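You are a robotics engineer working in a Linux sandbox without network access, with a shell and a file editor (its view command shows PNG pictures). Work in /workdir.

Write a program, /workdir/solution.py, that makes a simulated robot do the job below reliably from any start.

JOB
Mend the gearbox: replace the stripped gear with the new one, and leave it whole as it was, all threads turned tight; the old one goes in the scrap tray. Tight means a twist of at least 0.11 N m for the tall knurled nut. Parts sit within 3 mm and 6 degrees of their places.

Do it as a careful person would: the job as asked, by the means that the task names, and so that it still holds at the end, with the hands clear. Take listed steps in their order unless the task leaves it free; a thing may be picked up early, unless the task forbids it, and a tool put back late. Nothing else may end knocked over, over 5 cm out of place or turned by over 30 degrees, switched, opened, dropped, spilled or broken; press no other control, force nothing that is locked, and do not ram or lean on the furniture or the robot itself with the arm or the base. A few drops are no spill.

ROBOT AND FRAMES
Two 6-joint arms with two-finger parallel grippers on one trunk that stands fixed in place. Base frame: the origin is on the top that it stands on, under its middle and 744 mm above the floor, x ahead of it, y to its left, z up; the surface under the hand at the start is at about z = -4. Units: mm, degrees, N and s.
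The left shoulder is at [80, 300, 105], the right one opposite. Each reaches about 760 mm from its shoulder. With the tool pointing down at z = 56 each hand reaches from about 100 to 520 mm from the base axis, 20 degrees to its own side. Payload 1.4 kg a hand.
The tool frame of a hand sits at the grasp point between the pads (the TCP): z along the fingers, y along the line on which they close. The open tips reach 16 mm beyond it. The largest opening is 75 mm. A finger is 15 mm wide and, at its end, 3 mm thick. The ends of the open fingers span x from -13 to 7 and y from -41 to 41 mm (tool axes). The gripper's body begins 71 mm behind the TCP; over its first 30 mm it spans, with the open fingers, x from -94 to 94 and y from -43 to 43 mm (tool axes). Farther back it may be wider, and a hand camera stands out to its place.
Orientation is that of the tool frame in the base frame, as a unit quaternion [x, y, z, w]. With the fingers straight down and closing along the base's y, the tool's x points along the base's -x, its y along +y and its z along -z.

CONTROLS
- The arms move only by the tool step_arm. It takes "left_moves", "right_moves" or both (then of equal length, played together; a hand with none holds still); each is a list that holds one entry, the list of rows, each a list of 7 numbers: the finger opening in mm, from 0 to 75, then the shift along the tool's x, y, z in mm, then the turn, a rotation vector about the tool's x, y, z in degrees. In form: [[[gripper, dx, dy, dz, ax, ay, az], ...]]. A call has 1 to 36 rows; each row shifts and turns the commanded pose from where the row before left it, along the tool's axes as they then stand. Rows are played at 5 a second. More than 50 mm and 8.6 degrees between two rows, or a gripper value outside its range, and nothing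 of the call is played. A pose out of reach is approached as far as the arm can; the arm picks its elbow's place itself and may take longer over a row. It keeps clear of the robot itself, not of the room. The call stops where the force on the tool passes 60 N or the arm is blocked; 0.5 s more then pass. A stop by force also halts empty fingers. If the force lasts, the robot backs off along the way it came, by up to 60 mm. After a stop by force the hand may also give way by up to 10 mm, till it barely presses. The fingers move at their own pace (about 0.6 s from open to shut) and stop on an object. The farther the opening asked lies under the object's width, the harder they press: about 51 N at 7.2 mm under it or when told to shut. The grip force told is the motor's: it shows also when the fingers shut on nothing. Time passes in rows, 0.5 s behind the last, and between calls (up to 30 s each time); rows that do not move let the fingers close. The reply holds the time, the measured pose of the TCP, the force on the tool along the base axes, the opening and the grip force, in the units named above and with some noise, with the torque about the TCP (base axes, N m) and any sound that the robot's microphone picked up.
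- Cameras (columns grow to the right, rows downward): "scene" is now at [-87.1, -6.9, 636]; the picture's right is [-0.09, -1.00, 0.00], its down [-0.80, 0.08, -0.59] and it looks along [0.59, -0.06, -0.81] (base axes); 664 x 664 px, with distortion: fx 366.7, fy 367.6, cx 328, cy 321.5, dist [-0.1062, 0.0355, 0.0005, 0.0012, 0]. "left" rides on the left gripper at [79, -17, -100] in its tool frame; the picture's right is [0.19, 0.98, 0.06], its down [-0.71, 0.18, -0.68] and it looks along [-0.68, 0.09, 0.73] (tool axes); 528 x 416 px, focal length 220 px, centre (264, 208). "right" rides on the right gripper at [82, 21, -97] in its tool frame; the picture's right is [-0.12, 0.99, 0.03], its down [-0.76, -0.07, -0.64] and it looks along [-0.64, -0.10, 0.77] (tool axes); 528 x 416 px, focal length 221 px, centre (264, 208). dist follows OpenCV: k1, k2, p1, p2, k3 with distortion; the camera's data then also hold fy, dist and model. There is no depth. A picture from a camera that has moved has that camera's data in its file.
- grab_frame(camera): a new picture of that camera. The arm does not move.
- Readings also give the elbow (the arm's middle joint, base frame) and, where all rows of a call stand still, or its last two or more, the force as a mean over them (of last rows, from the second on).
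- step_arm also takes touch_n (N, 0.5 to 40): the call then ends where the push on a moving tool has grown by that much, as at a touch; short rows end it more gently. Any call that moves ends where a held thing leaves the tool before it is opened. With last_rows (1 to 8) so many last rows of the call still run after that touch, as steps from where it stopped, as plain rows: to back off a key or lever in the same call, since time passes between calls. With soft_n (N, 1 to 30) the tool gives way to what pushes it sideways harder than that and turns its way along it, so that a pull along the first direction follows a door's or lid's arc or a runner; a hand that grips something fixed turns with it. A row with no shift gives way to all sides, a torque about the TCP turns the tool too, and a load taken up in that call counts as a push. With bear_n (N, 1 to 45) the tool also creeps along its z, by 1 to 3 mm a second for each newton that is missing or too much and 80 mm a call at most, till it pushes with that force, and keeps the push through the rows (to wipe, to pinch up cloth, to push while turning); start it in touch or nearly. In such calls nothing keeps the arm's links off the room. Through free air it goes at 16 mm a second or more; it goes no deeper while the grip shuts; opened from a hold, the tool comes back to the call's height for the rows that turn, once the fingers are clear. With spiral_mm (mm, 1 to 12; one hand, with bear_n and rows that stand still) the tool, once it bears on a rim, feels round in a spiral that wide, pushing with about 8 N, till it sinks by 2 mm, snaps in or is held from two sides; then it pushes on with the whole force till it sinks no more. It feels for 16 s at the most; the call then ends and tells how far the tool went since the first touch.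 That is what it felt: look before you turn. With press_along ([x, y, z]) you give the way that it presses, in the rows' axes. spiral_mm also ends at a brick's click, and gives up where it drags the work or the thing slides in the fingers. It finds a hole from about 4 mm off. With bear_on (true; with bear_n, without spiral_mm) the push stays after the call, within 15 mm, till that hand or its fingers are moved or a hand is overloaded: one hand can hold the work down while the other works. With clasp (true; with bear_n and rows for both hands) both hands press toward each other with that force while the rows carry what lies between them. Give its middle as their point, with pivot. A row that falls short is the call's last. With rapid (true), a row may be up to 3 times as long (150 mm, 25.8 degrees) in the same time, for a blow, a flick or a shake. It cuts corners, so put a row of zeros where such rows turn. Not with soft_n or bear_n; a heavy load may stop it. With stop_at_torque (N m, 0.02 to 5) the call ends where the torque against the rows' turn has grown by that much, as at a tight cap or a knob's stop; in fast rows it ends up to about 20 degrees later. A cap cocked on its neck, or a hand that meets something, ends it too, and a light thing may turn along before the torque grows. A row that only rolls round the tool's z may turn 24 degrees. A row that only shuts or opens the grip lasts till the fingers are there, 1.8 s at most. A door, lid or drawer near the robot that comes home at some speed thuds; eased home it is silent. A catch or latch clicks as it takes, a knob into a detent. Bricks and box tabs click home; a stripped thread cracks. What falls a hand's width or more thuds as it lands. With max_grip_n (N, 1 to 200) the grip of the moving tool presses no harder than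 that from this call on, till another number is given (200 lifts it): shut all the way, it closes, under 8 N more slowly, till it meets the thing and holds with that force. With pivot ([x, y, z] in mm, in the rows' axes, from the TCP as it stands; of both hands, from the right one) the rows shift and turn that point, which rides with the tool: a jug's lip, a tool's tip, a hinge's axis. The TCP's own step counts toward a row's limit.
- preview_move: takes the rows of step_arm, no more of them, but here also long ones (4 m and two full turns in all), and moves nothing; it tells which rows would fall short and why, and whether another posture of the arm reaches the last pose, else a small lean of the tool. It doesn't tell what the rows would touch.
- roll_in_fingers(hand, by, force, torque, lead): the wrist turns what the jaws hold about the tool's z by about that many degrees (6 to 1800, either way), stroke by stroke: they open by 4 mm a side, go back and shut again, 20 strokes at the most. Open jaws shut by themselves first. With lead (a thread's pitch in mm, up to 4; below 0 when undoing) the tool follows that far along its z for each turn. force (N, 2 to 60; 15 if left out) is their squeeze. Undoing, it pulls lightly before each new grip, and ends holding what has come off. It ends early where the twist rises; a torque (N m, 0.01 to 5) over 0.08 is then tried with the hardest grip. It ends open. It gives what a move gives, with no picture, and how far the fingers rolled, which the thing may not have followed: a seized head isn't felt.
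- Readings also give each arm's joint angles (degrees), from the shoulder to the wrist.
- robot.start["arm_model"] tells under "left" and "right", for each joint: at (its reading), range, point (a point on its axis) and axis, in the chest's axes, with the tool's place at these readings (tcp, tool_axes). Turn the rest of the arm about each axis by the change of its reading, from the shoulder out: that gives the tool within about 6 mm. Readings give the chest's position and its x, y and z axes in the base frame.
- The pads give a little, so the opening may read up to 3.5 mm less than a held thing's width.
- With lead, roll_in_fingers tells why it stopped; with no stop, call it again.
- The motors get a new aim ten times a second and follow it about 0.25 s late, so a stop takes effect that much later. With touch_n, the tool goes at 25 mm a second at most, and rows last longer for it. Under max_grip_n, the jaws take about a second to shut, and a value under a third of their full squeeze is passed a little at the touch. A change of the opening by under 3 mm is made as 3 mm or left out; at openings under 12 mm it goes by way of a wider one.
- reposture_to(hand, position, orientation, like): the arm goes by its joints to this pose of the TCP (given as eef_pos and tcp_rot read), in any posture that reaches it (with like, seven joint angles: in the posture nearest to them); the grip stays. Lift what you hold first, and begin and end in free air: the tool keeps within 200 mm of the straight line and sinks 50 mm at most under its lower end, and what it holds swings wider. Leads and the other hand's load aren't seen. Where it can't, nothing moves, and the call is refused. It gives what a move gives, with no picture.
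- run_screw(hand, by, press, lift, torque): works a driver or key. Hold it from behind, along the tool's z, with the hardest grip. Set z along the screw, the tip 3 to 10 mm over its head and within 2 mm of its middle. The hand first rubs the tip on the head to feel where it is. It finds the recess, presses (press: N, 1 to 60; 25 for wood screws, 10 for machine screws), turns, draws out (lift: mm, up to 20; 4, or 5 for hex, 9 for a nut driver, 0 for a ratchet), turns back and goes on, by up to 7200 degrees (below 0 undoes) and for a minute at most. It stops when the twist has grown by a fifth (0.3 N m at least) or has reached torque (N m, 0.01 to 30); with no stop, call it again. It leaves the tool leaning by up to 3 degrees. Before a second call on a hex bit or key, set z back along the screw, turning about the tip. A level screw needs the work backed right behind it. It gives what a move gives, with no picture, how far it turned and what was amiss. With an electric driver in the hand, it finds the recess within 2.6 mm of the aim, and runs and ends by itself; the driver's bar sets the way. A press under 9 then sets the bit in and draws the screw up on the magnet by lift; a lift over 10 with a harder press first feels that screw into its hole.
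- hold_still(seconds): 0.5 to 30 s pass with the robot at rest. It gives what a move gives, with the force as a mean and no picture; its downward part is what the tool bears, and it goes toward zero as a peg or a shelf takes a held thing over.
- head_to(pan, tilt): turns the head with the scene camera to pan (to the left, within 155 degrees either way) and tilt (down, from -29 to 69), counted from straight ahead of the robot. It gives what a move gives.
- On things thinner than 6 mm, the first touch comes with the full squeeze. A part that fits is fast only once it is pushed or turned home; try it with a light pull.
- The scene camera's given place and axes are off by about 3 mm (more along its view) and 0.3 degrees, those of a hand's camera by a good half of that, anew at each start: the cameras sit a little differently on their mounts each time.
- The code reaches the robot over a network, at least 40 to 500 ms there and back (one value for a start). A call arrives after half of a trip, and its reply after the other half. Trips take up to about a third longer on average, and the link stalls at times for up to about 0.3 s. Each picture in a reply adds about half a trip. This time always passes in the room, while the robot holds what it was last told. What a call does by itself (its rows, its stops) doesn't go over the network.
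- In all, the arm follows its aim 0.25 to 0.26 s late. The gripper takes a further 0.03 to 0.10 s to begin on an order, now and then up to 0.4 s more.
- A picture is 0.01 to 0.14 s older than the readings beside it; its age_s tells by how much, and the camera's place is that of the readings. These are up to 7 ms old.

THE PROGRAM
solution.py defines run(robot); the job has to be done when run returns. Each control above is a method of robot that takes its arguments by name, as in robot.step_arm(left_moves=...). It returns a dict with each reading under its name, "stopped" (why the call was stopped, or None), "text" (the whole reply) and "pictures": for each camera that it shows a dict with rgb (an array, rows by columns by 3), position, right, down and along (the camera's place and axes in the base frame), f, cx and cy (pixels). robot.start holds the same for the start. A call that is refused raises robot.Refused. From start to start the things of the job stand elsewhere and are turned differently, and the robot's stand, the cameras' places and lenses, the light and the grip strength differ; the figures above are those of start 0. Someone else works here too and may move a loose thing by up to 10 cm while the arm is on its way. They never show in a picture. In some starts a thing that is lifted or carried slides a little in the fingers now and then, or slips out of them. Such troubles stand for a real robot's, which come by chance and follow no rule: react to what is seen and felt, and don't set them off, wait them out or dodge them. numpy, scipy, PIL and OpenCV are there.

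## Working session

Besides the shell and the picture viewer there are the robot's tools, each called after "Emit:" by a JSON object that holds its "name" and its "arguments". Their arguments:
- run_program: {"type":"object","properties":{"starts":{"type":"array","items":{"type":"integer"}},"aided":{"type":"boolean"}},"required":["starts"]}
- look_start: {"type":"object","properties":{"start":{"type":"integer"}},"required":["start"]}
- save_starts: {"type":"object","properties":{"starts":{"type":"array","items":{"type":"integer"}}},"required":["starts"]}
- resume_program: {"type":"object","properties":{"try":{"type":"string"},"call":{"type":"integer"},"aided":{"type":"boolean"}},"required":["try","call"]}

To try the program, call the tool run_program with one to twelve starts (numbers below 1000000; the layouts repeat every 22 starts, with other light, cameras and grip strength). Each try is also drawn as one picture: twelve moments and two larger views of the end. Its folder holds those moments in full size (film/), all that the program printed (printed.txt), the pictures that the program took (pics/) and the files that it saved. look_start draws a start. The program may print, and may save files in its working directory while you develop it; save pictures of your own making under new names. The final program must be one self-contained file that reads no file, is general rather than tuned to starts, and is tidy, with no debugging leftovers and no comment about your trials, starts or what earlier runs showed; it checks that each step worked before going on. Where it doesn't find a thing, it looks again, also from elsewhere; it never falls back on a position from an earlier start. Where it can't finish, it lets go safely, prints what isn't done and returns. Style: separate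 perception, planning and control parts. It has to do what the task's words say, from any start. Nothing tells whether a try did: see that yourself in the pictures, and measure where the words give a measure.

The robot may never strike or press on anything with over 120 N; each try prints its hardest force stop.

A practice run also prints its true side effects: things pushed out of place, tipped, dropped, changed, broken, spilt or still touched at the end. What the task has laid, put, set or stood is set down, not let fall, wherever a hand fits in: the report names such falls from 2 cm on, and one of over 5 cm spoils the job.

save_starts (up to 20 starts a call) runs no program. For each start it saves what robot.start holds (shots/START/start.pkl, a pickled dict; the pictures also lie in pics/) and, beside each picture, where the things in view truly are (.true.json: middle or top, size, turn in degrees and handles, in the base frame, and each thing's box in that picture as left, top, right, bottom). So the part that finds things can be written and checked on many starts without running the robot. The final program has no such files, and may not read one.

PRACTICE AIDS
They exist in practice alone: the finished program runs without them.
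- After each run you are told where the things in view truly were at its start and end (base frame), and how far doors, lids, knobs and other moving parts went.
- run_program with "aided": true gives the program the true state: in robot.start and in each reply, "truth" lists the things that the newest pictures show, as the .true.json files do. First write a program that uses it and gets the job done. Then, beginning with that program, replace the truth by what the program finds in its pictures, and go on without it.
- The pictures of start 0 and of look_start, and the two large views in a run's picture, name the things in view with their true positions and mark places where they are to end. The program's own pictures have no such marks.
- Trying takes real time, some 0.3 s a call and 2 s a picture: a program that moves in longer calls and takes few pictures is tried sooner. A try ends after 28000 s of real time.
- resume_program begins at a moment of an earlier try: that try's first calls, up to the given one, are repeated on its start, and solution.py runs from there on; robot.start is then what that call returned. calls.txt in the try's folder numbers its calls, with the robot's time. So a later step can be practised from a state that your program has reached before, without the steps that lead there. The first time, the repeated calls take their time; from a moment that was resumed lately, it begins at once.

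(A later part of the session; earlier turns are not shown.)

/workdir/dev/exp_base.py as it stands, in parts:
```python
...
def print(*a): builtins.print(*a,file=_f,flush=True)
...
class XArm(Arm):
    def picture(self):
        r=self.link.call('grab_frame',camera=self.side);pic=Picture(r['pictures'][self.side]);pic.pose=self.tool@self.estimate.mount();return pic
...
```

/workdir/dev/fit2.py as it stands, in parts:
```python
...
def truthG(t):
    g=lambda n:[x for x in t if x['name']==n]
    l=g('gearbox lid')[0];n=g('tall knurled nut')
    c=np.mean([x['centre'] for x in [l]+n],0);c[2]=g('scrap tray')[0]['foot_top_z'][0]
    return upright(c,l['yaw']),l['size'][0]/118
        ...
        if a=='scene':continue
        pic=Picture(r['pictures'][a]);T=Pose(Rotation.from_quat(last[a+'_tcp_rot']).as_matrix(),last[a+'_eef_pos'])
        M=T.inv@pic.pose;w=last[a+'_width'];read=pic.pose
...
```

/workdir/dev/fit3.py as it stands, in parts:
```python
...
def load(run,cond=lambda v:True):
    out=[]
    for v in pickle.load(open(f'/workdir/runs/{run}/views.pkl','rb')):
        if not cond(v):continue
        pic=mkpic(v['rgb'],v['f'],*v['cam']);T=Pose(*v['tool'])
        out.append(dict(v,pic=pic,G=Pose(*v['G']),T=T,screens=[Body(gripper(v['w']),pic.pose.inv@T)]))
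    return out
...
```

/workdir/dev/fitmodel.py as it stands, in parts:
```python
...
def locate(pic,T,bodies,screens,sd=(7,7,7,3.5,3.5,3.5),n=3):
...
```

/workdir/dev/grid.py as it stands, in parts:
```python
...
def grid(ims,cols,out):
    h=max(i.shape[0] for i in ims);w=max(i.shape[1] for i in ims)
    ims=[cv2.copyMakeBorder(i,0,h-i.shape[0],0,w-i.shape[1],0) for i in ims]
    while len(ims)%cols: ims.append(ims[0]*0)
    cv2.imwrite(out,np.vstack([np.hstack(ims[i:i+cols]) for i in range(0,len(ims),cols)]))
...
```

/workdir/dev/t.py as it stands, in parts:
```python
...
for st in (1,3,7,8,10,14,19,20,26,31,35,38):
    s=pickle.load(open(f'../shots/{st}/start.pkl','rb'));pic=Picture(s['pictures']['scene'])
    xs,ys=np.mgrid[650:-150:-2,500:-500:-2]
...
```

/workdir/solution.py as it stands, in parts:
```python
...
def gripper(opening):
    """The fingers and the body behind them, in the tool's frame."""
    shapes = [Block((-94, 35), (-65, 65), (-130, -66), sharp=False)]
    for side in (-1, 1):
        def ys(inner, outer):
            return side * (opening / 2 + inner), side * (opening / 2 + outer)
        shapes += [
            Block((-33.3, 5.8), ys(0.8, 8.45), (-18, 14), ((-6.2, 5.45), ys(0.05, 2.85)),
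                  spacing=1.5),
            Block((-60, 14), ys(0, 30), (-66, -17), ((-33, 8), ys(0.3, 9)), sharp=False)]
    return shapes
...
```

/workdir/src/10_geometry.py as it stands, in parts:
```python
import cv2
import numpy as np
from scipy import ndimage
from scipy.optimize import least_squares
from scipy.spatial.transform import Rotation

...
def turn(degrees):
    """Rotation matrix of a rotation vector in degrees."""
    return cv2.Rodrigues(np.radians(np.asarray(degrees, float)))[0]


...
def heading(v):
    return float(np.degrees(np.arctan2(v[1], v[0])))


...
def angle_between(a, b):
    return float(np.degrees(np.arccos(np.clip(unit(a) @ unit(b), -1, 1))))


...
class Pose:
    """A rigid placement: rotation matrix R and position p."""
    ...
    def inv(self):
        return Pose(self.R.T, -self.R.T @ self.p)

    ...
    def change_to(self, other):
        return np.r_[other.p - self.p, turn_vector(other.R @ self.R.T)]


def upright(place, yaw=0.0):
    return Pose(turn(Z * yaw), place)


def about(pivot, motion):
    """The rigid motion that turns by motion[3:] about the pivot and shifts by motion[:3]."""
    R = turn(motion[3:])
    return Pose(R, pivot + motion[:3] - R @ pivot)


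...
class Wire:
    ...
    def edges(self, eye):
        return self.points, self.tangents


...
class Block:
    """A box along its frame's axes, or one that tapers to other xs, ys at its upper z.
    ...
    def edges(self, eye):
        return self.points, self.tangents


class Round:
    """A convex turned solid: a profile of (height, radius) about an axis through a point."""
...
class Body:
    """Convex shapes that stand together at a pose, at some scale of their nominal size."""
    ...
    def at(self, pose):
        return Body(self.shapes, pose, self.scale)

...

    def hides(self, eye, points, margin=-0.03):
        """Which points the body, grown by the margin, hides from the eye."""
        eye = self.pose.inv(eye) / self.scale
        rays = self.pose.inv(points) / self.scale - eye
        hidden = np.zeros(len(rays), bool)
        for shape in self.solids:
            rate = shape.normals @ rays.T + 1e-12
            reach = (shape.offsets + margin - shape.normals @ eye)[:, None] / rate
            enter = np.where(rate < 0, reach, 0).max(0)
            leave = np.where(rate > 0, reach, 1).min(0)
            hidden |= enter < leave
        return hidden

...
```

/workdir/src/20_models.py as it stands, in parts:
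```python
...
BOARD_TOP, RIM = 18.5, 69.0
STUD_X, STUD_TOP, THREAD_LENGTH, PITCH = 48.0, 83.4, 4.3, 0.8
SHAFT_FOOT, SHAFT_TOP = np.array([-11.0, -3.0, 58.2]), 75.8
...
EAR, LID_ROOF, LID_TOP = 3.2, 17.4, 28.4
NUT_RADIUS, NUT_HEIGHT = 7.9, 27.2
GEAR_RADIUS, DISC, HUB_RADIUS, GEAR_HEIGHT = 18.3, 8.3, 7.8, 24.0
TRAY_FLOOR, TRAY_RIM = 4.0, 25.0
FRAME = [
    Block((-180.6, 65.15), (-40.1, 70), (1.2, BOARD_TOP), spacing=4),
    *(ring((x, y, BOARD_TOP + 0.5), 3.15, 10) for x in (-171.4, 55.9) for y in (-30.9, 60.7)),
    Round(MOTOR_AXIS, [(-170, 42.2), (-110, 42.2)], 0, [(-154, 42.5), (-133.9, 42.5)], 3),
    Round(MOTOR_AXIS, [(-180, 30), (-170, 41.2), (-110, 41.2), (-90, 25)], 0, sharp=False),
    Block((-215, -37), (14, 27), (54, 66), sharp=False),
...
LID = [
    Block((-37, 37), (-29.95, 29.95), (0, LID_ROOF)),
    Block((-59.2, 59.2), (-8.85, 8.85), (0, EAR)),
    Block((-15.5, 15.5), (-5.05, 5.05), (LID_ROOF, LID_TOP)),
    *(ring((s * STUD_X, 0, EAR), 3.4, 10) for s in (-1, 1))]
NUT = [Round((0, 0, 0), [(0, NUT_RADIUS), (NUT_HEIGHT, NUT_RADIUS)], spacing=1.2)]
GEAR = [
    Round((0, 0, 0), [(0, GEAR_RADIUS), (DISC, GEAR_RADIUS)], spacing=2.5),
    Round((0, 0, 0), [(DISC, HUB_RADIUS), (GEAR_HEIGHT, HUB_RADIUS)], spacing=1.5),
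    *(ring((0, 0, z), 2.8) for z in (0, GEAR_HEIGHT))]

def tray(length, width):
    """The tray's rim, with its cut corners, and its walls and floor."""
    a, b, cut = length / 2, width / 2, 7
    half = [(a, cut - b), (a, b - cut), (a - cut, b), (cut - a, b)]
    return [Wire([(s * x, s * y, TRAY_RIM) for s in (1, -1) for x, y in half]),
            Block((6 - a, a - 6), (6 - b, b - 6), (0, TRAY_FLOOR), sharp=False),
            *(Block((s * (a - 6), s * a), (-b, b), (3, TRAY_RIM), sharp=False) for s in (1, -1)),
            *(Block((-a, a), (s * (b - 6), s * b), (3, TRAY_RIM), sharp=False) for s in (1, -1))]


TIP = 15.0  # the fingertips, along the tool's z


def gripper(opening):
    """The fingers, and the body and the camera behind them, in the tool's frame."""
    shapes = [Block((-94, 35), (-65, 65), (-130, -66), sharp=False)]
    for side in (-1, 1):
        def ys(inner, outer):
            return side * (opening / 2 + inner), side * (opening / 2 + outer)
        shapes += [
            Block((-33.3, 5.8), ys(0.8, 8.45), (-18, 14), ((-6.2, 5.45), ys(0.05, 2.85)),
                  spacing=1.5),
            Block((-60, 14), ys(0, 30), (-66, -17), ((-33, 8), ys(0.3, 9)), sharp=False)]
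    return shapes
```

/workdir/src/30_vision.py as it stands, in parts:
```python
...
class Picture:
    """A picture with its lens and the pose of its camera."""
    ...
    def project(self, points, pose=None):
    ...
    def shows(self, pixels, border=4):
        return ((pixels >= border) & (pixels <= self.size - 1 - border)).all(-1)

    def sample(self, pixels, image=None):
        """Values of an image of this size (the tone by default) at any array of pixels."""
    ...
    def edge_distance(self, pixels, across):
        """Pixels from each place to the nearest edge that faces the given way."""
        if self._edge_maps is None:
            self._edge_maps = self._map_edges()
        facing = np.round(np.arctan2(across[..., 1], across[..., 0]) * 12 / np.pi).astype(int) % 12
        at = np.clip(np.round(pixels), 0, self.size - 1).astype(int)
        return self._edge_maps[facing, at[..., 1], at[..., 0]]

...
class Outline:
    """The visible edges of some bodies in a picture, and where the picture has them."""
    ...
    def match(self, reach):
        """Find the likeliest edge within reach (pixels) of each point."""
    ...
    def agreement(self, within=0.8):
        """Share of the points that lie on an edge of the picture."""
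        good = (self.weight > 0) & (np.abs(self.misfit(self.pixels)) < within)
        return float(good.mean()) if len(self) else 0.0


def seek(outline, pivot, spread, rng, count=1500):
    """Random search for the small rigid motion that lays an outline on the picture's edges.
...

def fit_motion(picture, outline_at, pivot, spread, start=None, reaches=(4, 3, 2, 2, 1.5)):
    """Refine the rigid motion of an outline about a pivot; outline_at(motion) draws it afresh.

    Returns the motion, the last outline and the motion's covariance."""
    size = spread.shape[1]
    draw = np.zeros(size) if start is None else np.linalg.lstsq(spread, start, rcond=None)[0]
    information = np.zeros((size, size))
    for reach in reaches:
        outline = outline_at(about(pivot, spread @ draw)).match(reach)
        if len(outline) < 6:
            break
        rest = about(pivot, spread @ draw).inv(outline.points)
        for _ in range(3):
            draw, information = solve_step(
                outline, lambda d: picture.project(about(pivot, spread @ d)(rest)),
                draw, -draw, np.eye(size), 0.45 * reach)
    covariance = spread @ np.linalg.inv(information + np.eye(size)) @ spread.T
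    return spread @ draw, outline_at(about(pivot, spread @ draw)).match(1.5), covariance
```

View /workdir/dev/a.png

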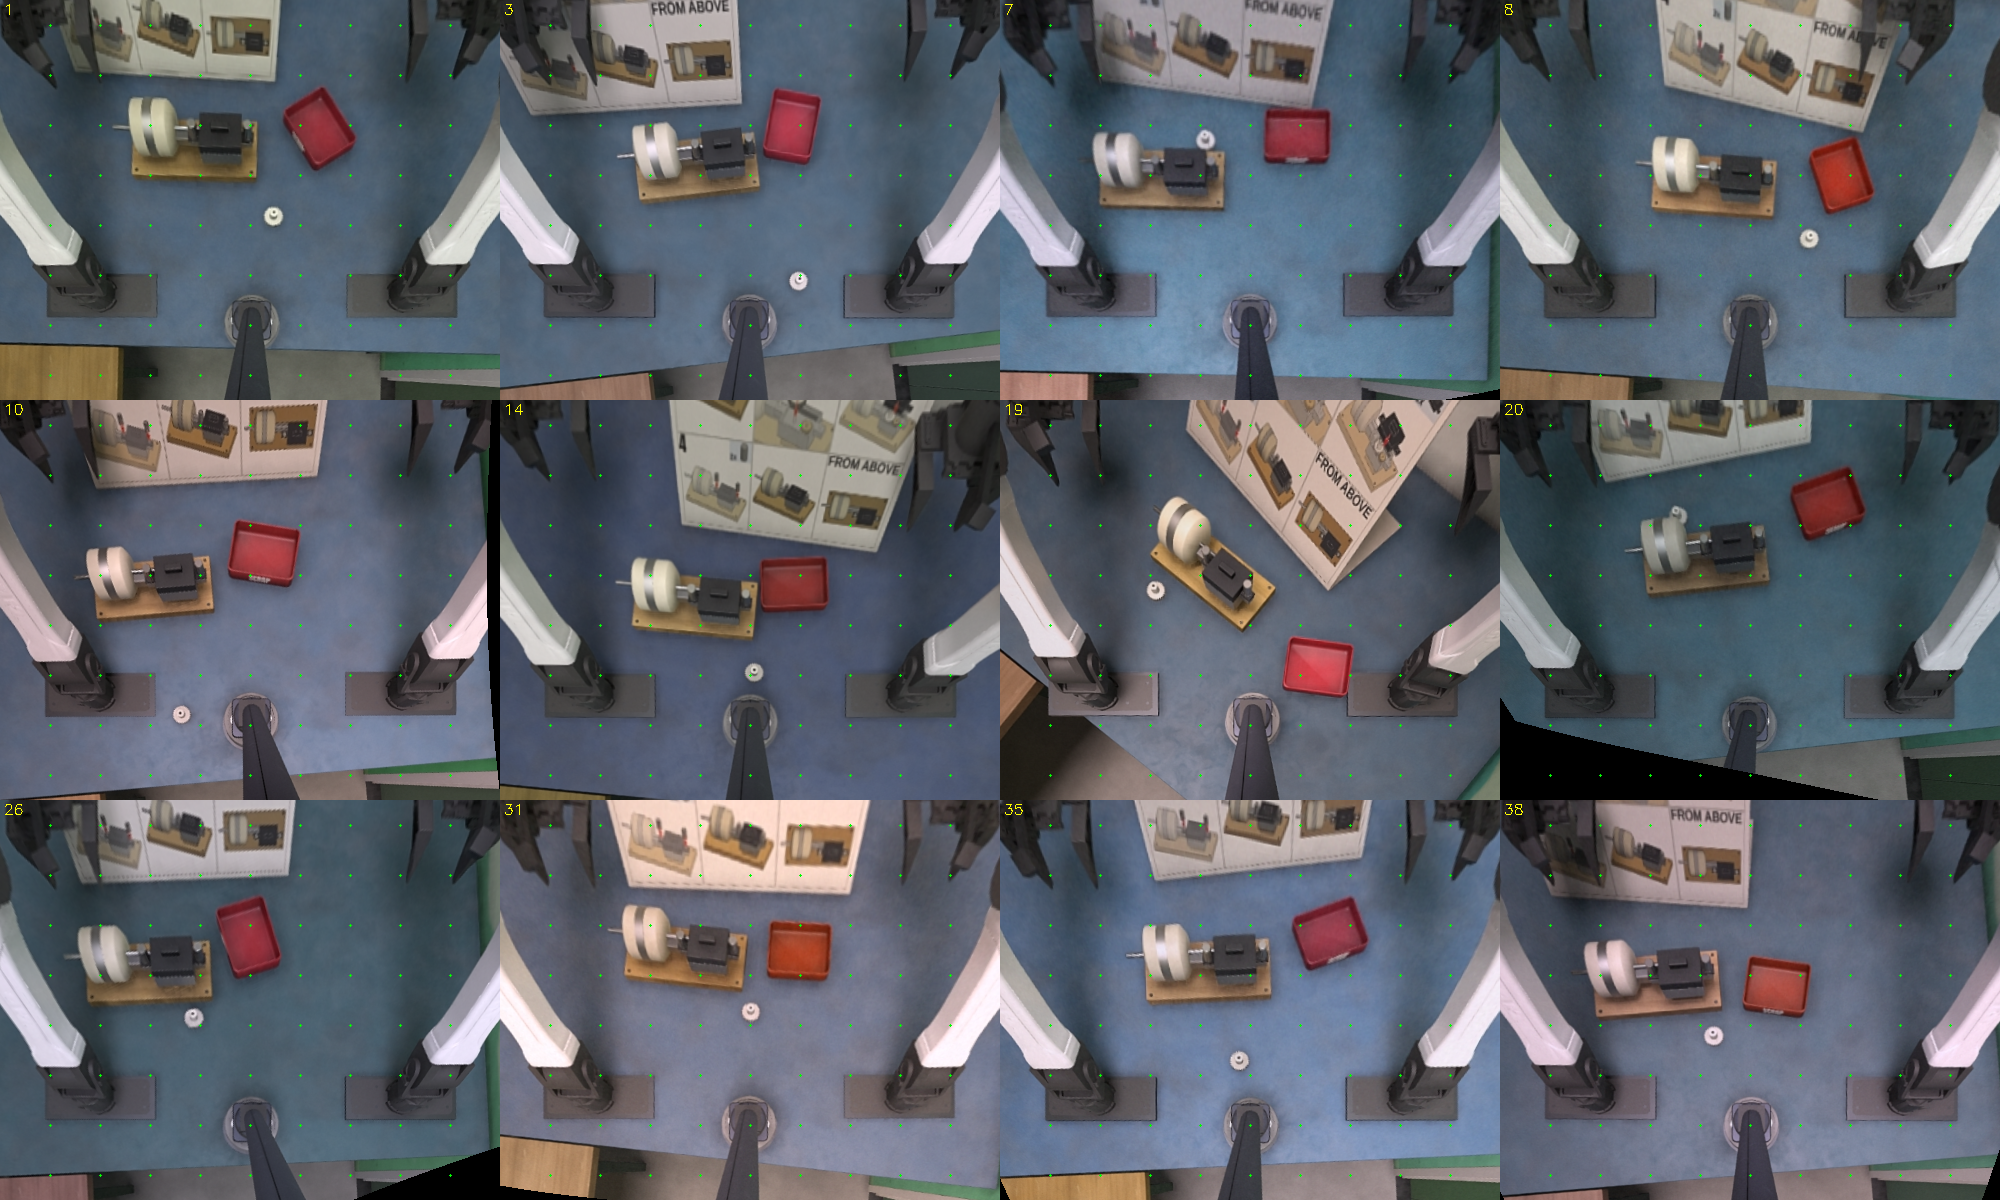

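```bash
cd /workdir && python3 - <<'E'
p='src/10_geometry.py';s=open(p).read()
a=s.index("    def hides(self");
s=s[:a]+'''    def entry(self, eyes, points, margin=0.0):
        """Share of each way from eye to point before it meets the body, grown by the margin."""
        eyes = self.pose.inv(eyes).reshape(-1, 3) / self.scale
        rays = self.pose.inv(points) / self.scale - eyes
        share = np.ones(len(rays))
        for shape in self.solids:
            rate = shape.normals @ rays.T + 1e-12
            reach = (shape.offsets[:, None] + margin - shape.normals @ eyes.T) / rate
            enter = np.where(rate < 0, reach, 0).max(0)
            leave = np.where(rate > 0, reach, 1).min(0)
            share = np.where(enter < np.minimum(leave, share), enter, share)
        return share

    def hides(self, eye, points, margin=-0.03):
        return self.entry(eye, points, margin) < 1

    @cached_property
    def hull(self):
        """Points all over the body's corners and edges."""
        return self.pose(np.vstack([shape.hull for shape in self.solids]) * self.scale)

    def distance(self, points):
        """About how far each point lies outside the body; never more than it truly does."""
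        local = self.pose.inv(points) / self.scale
        return self.scale * np.min([(local @ shape.normals.T - shape.offsets).max(-1)
                                    for shape in self.solids], 0)

    def gap_to(self, other, enough=40.0):
        gap = enough
        for body, points in ((self, other.hull), (other, self.hull)):
            near = (points > body.hull.min(0) - gap) & (points < body.hull.max(0) + gap)
            if near.all(1).any():
                gap = min(gap, body.distance(points[near.all(1)]).min())
        return float(gap)
'''
s=s.replace("import cv2\n","from functools import cached_property\n\nimport cv2\n").replace("from scipy.optimize import least_squares\n","")
open(p,'w').write(s)
p='src/20_models.py';s=open(p).read()
a=s.index("def tray(");b=s.index("TIP = 15")
s=s[:a]+'''def tray_shapes(length, width):
    a, b = length / 2, width / 2
    return [Block((-a, a), (-b, b), (0, TRAY_FLOOR)),
            *(Block((s * (a - 6), s * a), (-b, b), (0, TRAY_RIM)) for s in (-1, 1)),
            *(Block((-a, a), (s * (b - 6), s * b), (0, TRAY_RIM)) for s in (-1, 1))]


# The robot's mast, and the plates and turrets of its arms, in the base frame.
STAND = [
    Round((10, 0, 0), [(-10, 57), (70, 45)]),
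    Block((-30, 42), (-34, 34), (70, 560), ((-190, -135), (-25, 25))),
    *(Block((14, 104), (s * 186, s * 412), (-10, 4)) for s in (-1, 1)),
    *(Round((65, s * 300, 0), [(0, 55), (150, 60)]) for s in (-1, 1))]

'''+s[b:]
s=s.replace('''    """The fingers, and the body and the camera behind them, in the tool's frame."""
    shapes = [Block((-94, 35), (-65, 65), (-130, -66), sharp=False)]''','''    """The fingers and the body behind them, in the tool's frame."""
    shapes = [Block((-94, 35), (-48, 48), (-130, -66), sharp=False),
              Block((-94, 0), (-85, 85), (-90, -64), sharp=False)]''')
s=s.replace("TIP = 15.0  # the fingertips, along the tool's z\n","""TIP = 15.0  # the fingertips, along the tool's z
CAMERA_AND_WRIST = [Block((35, 102), (-45, 45), (-130, -76)), Block((-112, -5), (-36, 36), (-290, -130))]
""")
s=s.replace("def gripper(opening):","@lru_cache(maxsize=64)\ndef gripper(opening):")
open(p,'w').write(s)
s=open('src/10_geometry.py').read().replace("import cached_property","import cached_property, lru_cache");open('src/10_geometry.py','w').write(s)
E
cat > src/25_bench.py <<'E'
# =====================================================================================
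# What is known of the bench
# =====================================================================================

SEATED, HELD, LOOSE, LOST = "seated", "held", "loose", "lost"


class Part:
    """A part of the gearbox. Lengths are nominal; heights count from its underside."""

    shapes = None
    round = True     # looks the same however it is turned about its own axis
    rests = (0,)     # tilts at which it can lie
    topples = 0      # from this tilt or less it falls back on its underside
    height = radius = 0
    middle = 0       # height of its bulk
    hold = 0         # height of the fingertips when it is taken from above
    widths = (0, 0)  # between the fingers, when it is taken from above, and about its bulk
    tolerance = 0.9  # pixels by which its edges may miss its shapes

    def __init__(self, bench, name, seat, pin):
        self.bench, self.name = bench, name
        self._seat, self._pin = np.array(seat, float), pin
        self.state, self.arm = SEATED, None
        self.place = Pose()  # from its seat if seated, from the tool if held, else from the base
        self.doubt = np.diag([0.5, 0.5, 2, 0.3, 0.3, 1]) ** 2
        self.ruled_out = []

    @property
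    def seat(self):
        return self.bench.gearbox @ Pose(p=self._seat * self.bench.scale)

    @property
    def pin(self):
        """How far it has to rise from its seat to clear its studs or its shaft."""
        return (self._pin - self._seat[2]) * self.bench.scale

    @property
    def anchor(self):
        if self.state == HELD:
            return self.arm.tool
        return self.seat if self.state == SEATED else Pose()

    @property
    def pose(self):
        return self.anchor @ self.place

    @property
    def tilt(self):
        return angle_between(self.pose.R @ Z, Z)

    def put(self, state, pose, arm=None):
        self.state, self.arm = state, arm
        self.place = self.anchor.inv @ pose

    def body(self, pose=None):
        return Body(self.shapes, pose or self.pose, self.bench.scale)

    def point(self, height, pose=None):
        return (pose or self.pose)(Z * height * self.bench.scale)

    def has_colour(self, rgb):
        return True


class Nut(Part):
    shapes, rests, topples = NUT, (0, 90), 19
    height, radius, middle, hold = NUT_HEIGHT, NUT_RADIUS, NUT_HEIGHT / 2, NUT_HEIGHT - 8.5
    widths = (15.6, 15.6)


class Lid(Part):
    shapes, round = LID, False
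    height, radius, middle, hold = LID_TOP, 60, LID_ROOF / 2, LID_TOP - 8
    widths = (12, 12)


class Gear(Part):
    shapes, rests, topples, tolerance = GEAR, (0, 123, 180), 54, 1.4
    height, radius, middle, hold = GEAR_HEIGHT, GEAR_RADIUS, DISC / 2, GEAR_HEIGHT - 12
    widths = (15.6, 36)


class NewGear(Gear):
    def has_colour(self, rgb):
        return rgb.min() > 0.72 * rgb.max()


class StrippedGear(Gear):
    def has_colour(self, rgb):
        return rgb[2] < 0.8 * rgb[0]


class Bench:
    """The gearbox, its parts and the tray. The gearbox anchors the frame that all poses are in."""

    def __init__(self, gearbox, scale):
        self.gearbox, self.scale = gearbox, scale
        self.table = gearbox.p[2]
        self.stand = Body(STAND)
        self.tray = self.floor_plan = None
        self.nuts = [Nut(self, name, (x, 0, RIM + EAR), STUD_TOP)
                     for name, x in (("outer nut", STUD_X), ("inner nut", -STUD_X))]
        self.lid = Lid(self, "lid", (0, 0, RIM), STUD_TOP)
        self.old_gear = StrippedGear(self, "stripped gear", SHAFT_FOOT, SHAFT_TOP)
        self.new_gear = NewGear(self, "new gear", SHAFT_FOOT, SHAFT_TOP)
        self.new_gear.put(LOST, gearbox)
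        self.parts = [*self.nuts, self.lid, self.old_gear, self.new_gear]

    @property
    def frame(self):
        return Body(FRAME, self.gearbox, self.scale)

    def things(self, without=None, states=(SEATED, LOOSE)):
        """Bodies of all that is known to stand on the table."""
        parts = [part.body() for part in self.parts if part.state in states and part is not without]
        return [self.frame, *parts] + ([self.tray] if self.tray else [])

    def load_of(self, arm):
        return next((part for part in self.parts if part.arm is arm), None)
E
cat >> src/30_vision.py <<'E'


def scan(picture, body, attitudes, pivot, places_for, blur, keep, screens=()):
    """The few poses, well apart, at which a body's edges fall nearest to the picture's.

    Each attitude is tried with the body's pivot at each of places_for(attitude)."""
    found = []
    for attitude in attitudes:
        places = places_for(attitude)
        tiles = np.floor(picture.project(places) / (0.4 * picture.focal)) @ [1, 1000]
        for tile in np.unique(tiles):
            group = places[tiles == tile]
            middle = group.mean(0)
            outline = Outline(picture, [body.at(Pose(attitude, middle - attitude @ pivot))])
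            if len(outline) < 20:
                continue
            pick = np.linspace(0, len(outline) - 1, min(len(outline) // 2, 90)).astype(int)
            pixels = picture.project(group[:, None] + (outline.points[pick] - middle))
            away = picture.edge_distance(pixels, outline.across[pick])
            score = np.mean(1 / (1 + (away / blur) ** 2), 1)
            found += [(score[k], group[k], attitude) for k in np.argsort(-score)[:6]]
    chosen = []
    for _, place, attitude in sorted(found, key=lambda entry: -entry[0]):
        if sum(np.linalg.norm(place - other) < 18 for other, _ in chosen) < 3 and not any(
                attitude is other and np.linalg.norm(place - at) < 18 for at, other in chosen):
            chosen.append((place, attitude))
        if len(chosen) == keep:
            break
    return [Pose(attitude, place - attitude @ pivot) for place, attitude in chosen]
E
sed -i 's/blur, keep, screens=()):/blur, keep):/' src/30_vision.py
cat > src/40_survey.py <<'E'
# =====================================================================================
# Perception: the bench as the head's camera sees it
# =====================================================================================

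ROUGH_TABLE, ROUGH_SCALE = -5.0, 0.96  # first guesses, which the hands' cameras correct
WORK_X, WORK_Y = (-150, 680), (-560, 560)


def table_grid(step, height, xs=WORK_X, ys=WORK_Y):
    x, y = np.mgrid[xs[0]:xs[1]:step, ys[0]:ys[1]:step]
    return np.dstack([x, y, np.full(x.shape, height)])


def bare_table(picture):
    """Which pixels have the colour that most of the top before the robot has."""
    logs = np.log(cv2.GaussianBlur(picture.rgb.astype(np.float32), (0, 0), 1.2) + 3)
    chroma = logs[..., :2] - logs[..., 2:]
    pixels = picture.project(table_grid(6, ROUGH_TABLE, (-20, 380), (-230, 230)))
    samples = picture.sample(pixels[picture.shows(pixels)], chroma)
    usual = np.median(samples, 0)
    for _ in range(4):
        away = np.linalg.norm(samples - usual, axis=1)
        usual = samples[away <= np.median(away)].mean(0)
    bare = np.uint8(np.linalg.norm(chroma - usual, axis=2) < 0.25)
    return cv2.morphologyEx(cv2.medianBlur(bare, 5), cv2.MORPH_OPEN, np.ones((5, 5)))


def find_gearbox(picture, rng):
    """The pose and the scale of the closed gearbox, or None."""
    def whole(pose):
        seats = [(LID, (0, 0, RIM))] + [(NUT, (x, 0, RIM + EAR)) for x in (-STUD_X, STUD_X)]
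        return [Body(FRAME, pose, ROUGH_SCALE)] + [
            Body(shapes, pose @ Pose(p=np.multiply(seat, ROUGH_SCALE)), ROUGH_SCALE)
            for shapes, seat in seats]

    pivot = np.array([-58, 15, BOARD_TOP]) * ROUGH_SCALE
    places = table_grid(7, ROUGH_TABLE + pivot[2], (60, 540), (-400, 400))
    pixels = picture.project(places)
    covered = picture.shows(pixels) & (picture.sample(pixels, bare_table(picture)) == 0)
    inside = ndimage.distance_transform_edt(covered) * 7
    places = places[(inside > 30) & (inside < 100)]
    attitudes = [turn(Z * yaw) for yaw in range(0, 360, 6)]
    best = 0.55, None
    for guess in scan(picture, whole(Pose())[0], attitudes, pivot, lambda _: places, 3, 12):
        centre = guess(pivot)
        spread = np.diag([6, 6, 0, 0.2, 0.2, 4])
        spread[:3, 2] = 0.04 * (centre - picture.pose.p)
        motion, outline, _ = locate(
            picture, lambda moved: Outline(picture, whole(moved @ guess)), centre, spread, rng)
        if outline.agreement() > best[0]:
            best = outline.agreement(), about(centre, motion) @ guess
    if best[1] is None:
        return None
    eye, pose = picture.pose.p, best[1]
    stretch = (eye[2] - ROUGH_TABLE) / (eye[2] - pose.p[2])
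    return upright(eye + (pose.p - eye) * stretch, heading(pose.R @ X)), ROUGH_SCALE * stretch


def find_tray(picture, table):
    """The red tray as a body, or None."""
    places = table_grid(2, table + 0.6 * TRAY_RIM)
    pixels = picture.project(places)
    rgb = picture.sample(pixels, cv2.GaussianBlur(picture.rgb.astype(np.float32), (0, 0), 0.7))
    red = picture.shows(pixels) & (rgb[..., 0] > np.maximum(1.75 * rgb[..., 1], rgb[..., 2]) + 8)
    red = cv2.morphologyEx(np.uint8(red), cv2.MORPH_OPEN, np.ones((3, 3)))
    for contour in cv2.findContours(red, cv2.RETR_EXTERNAL, cv2.CHAIN_APPROX_NONE)[0]:
        rim = places[contour[:, 0, 1], contour[:, 0, 0], :2].astype(np.float32)
        centre, size, yaw = cv2.minAreaRect(rim)
        if 75 < min(size) < 125 and 105 < max(size) < 165:
            return Body(tray_shapes(*size), upright((*centre, table), yaw))
    return None


class FloorPlan:
    """Where the table is seen to be bare, and where things stand that the job doesn't name."""

    STEP = 4

    def __init__(self, picture, table, known):
        places = table_grid(self.STEP, table)
        pixels = picture.project(places)
        shown = picture.shows(pixels)
        bare = shown & (picture.sample(pixels, bare_table(picture)) > 0)
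        strange = shown & ~bare
        for body in known:
            strange[strange] = ~body.hides(picture.pose.p, places[strange], 9)
        strange = ndimage.binary_opening(strange, np.ones((4, 4)))
        self.bare, self.strange = bare, strange
        self._bare_round = ndimage.distance_transform_edt(bare) * self.STEP
        self._from_strange = self.STEP * (ndimage.distance_transform_edt(~strange)
                                          - ndimage.distance_transform_edt(strange))

    def _read(self, table, points):
        cells = (np.asarray(points)[..., :2] - [WORK_X[0], WORK_Y[0]]) / self.STEP
        cells = np.clip(np.round(cells), 0, np.subtract(table.shape, 1)).astype(int)
        return table[cells[..., 0], cells[..., 1]]

    def bare_round(self, points):
        """Radius of the bare patch under each point."""
        return self._read(self._bare_round, points)

    def from_strange(self, points):
        """Level distance from each point to the nearest strange thing; below zero within one."""
        return self._read(self._from_strange, points)
E
python3 - <<'E'
p='/workdir/src/30_vision.py';s=open(p).read()
s=s.replace('''def scan(picture''','''def locate(picture, outline_at, pivot, spread, rng, count=900):
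    """Search for an outline's motion, then refine it; returns what fit_motion does."""
    outline = outline_at(Pose())
    start = seek(outline, pivot, spread, rng, count) if len(outline) >= 12 else None
    return fit_motion(picture, outline_at, pivot, spread, start)


def scan(picture''')
s=s.replace("reaches=(4, 3, 2, 2, 1.5)","reaches=(3, 2.5, 2, 1.5)")
open(p,'w').write(s)
E
cd dev && cat > t_survey.py <<'E'
from fit2 import *
import time
ims=[]
for st in map(int,sys.argv[1:]):
    s=pickle.load(open(f'../shots/{st}/start.pkl','rb'));pic=Picture(s['pictures']['scene'])
    t=json.load(open(f'../shots/{st}/pics/000_scene.true.json'))['things'];G,sc=truthG(t);t={x['name']:x for x in t}
    t0=time.time();r=find_gearbox(pic,rng);dt=time.time()-t0
    if r is None: print(st,'NONE');continue
    b=Bench(*r);b.tray=find_tray(pic,b.table);o=Outline(pic,b.things()[:4]).match(1.5)
    print(st,G.change_to(r[0])[[0,1,2,5]],'s %.3f ag %.2f %.1fs'%(r[1]/sc,o.agreement(),dt),b.tray and (b.tray.pose.p[:2]-t['scrap tray']['centre'][:2],np.sort(np.ptp(b.tray.solids[0].hull,0)[:2])[::-1]-t['scrap tray']['size'][:2]))
    fp=FloorPlan(pic,b.table,b.things()+[b.stand])
    im=np.dstack([fp.bare*200,fp.bare*100,fp.strange*255]).astype(np.uint8)[::-1,::-1].copy();cv2.putText(im,str(st),(3,14),0,.5,(0,255,255));ims.append(im)
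grid(ims,7,'a.png')
E
python3 t_survey.py $(seq 0 39)
```

```text
0 [ 2.04 -3.44 -1.   -0.51] s 0.990 ag 0.82 2.4s (array([ 2.25, -3.1 ]), array([-0.28,  8.39]))
1 [ 1.49 -2.8  -2.   -0.08] s 0.994 ag 0.80 2.3s (array([ 2.7 , -3.31]), array([6.86, 7.76]))
2 [-0.88  4.31  4.   -0.54] s 0.990 ag 0.76 2.3s (array([-1.44,  5.18]), array([0.1 , 9.87]))
3 [-1.45  0.72  3.   -0.46] s 0.991 ag 0.76 2.3s (array([-1.88,  1.58]), array([12.75, -0.65]))
4 [ 2.05  3.43  1.   -0.4 ] s 0.999 ag 0.77 2.1s (array([3.49, 1.97]), array([10.84,  1.5 ]))
5 [ 5.81  1.2  -4.   -0.22] s 1.000 ag 0.79 2.1s (array([ 8.22, -2.32]), array([ 1.14, 11.82]))
6 [ 1.01 -2.42 -1.   -0.31] s 1.003 ag 0.76 2.4s (array([ 3.27, -5.8 ]), array([ 0.25, 11.53]))
7 [-0.4   0.54  2.   -0.09] s 0.985 ag 0.75 2.6s (array([0., 2.]), array([-5.,  8.]))
8 [-1.09  0.44  5.    0.07] s 0.990 ag 0.78 2.7s (array([0.9 , 1.08]), array([8.25, 6.19]))
9 NONE
10 [ 4.64  2.07 -3.    0.1 ] s 1.005 ag 0.78 2.3s (array([7.35, 0.87]), array([ 1.59, 13.92]))
11 [-4.84  2.13 -3.    0.26] s 0.987 ag 0.80 2.1s (array([-4.17,  3.63]), array([ 2.91, 10.06]))
12 [-2.83 -1.27  0.    0.28] s 0.996 ag 0.82 2.4s (array([-0.43, -3.18]), array([ 2.53, 15.27]))
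13 [-3.19  3.33  4.   -0.27] s 0.981 ag 0.78 2.2s (array([-3.09,  4.42]), array([3.12, 7.89]))
14 [ 1.46  0.4  -1.    0.64] s 0.993 ag 0.82 2.5s (array([ 2., -1.]), array([ 1., 10.]))
15 [ 3.8  -3.12 -1.    0.31] s 0.998 ag 0.80 2.4s (array([ 4.42, -3.94]), array([0.3 , 8.82]))
16 [-5.15  0.68  1.   -0.11] s 0.987 ag 0.78 2.5s (array([-5.29,  0.9 ]), array([-1.83,  7.14]))
17 [-5.98 -1.82  3.   -0.03] s 0.976 ag 0.78 2.1s (array([-7.03,  2.27]), array([-0.52,  9.58]))
18 [ 5.15  4.6  -3.   -0.25] s 1.012 ag 0.79 2.4s (array([6.81, 3.29]), array([ 2.2 , 10.85]))
19 [ 1.62 -5.55  2.   -0.01] s 0.985 ag 0.85 3.1s (array([ 3.44, -5.92]), array([1.84, 5.78]))
20 [-1.84  0.99  0.    0.38] s 0.992 ag 0.80 2.6s (array([-1.8 ,  0.15]), array([4.24, 8.5 ]))
21 [ 2.48 -0.72  4.    0.82] s 0.986 ag 0.80 2.5s (array([ 3.03, -0.46]), array([0.52, 8.28]))
22 [ 0.56  1.81 -1.   -0.23] s 0.995 ag 0.83 2.3s (array([1.64, 2.03]), array([ 0.15, 10.44]))
23 [-1.14  3.21 -2.   -0.03] s 0.997 ag 0.77 2.5s (array([0.92, 1.89]), array([8.14, 8.71]))
24 NONE
25 [-7.28 -0.08  3.   -0.25] s 0.992 ag 0.80 2.2s (array([-8.01,  0.63]), array([ 9.72, -2.59]))
26 [-4.63  0.02  1.   -0.26] s 0.993 ag 0.80 2.2s (array([-3.86, -0.47]), array([11.65,  2.31]))
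27 [ 4.84  3.5  -4.   -0.12] s 0.998 ag 0.76 2.5s (array([6., 0.]), array([-2., 11.]))
28 [ 0.98 -0.39 -1.   -0.14] s 0.991 ag 0.79 2.3s (array([ 2.21, -0.76]), array([-0.16,  9.67]))
29 [ 1.19 -1.51  2.   -0.12] s 0.993 ag 0.80 2.2s (array([ 4., -2.]), array([-1., 12.]))
30 [-7.14 -3.2   5.    0.11] s 0.990 ag 0.80 2.5s (array([-4.6, -3.2]), array([7.76, 7.46]))
31 [-0.19  3.38 -1.   -0.2 ] s 0.993 ag 0.80 2.1s (array([-0.09,  2.53]), array([-0.68, 10.87]))
32 [-1.87  1.09 -3.    0.14] s 1.002 ag 0.82 2.5s (array([0., 1.]), array([-3.37,  8.2 ]))
33 [ 3.86 -0.95 -3.    0.61] s 0.999 ag 0.81 2.4s (array([ 5.67, -2.75]), array([2.94, 9.86]))
34 [-2.   -0.74  0.    0.01] s 0.990 ag 0.82 2.1s (array([-1.08, -1.17]), array([-1.2 ,  9.49]))
35 [-6.95 -1.52  4.   -0.3 ] s 0.987 ag 0.77 2.3s (array([-5.79, -1.98]), array([3.37, 6.66]))
36 [ 0.73  2.22 -1.    0.63] s 0.985 ag 0.79 2.4s (array([0.98, 2.48]), array([-0.66,  6.98]))
37 [ 0.07  0.51 -1.    0.25] s 0.987 ag 0.77 2.3s (array([-0.87,  0.81]), array([-0.49, 10.16]))
38 NONE
39 [-4.17 -0.65  3.    0.22] s 0.988 ag 0.77 2.3s (array([-2.33,  1.74]), array([-0.72,  9.4 ]))
```

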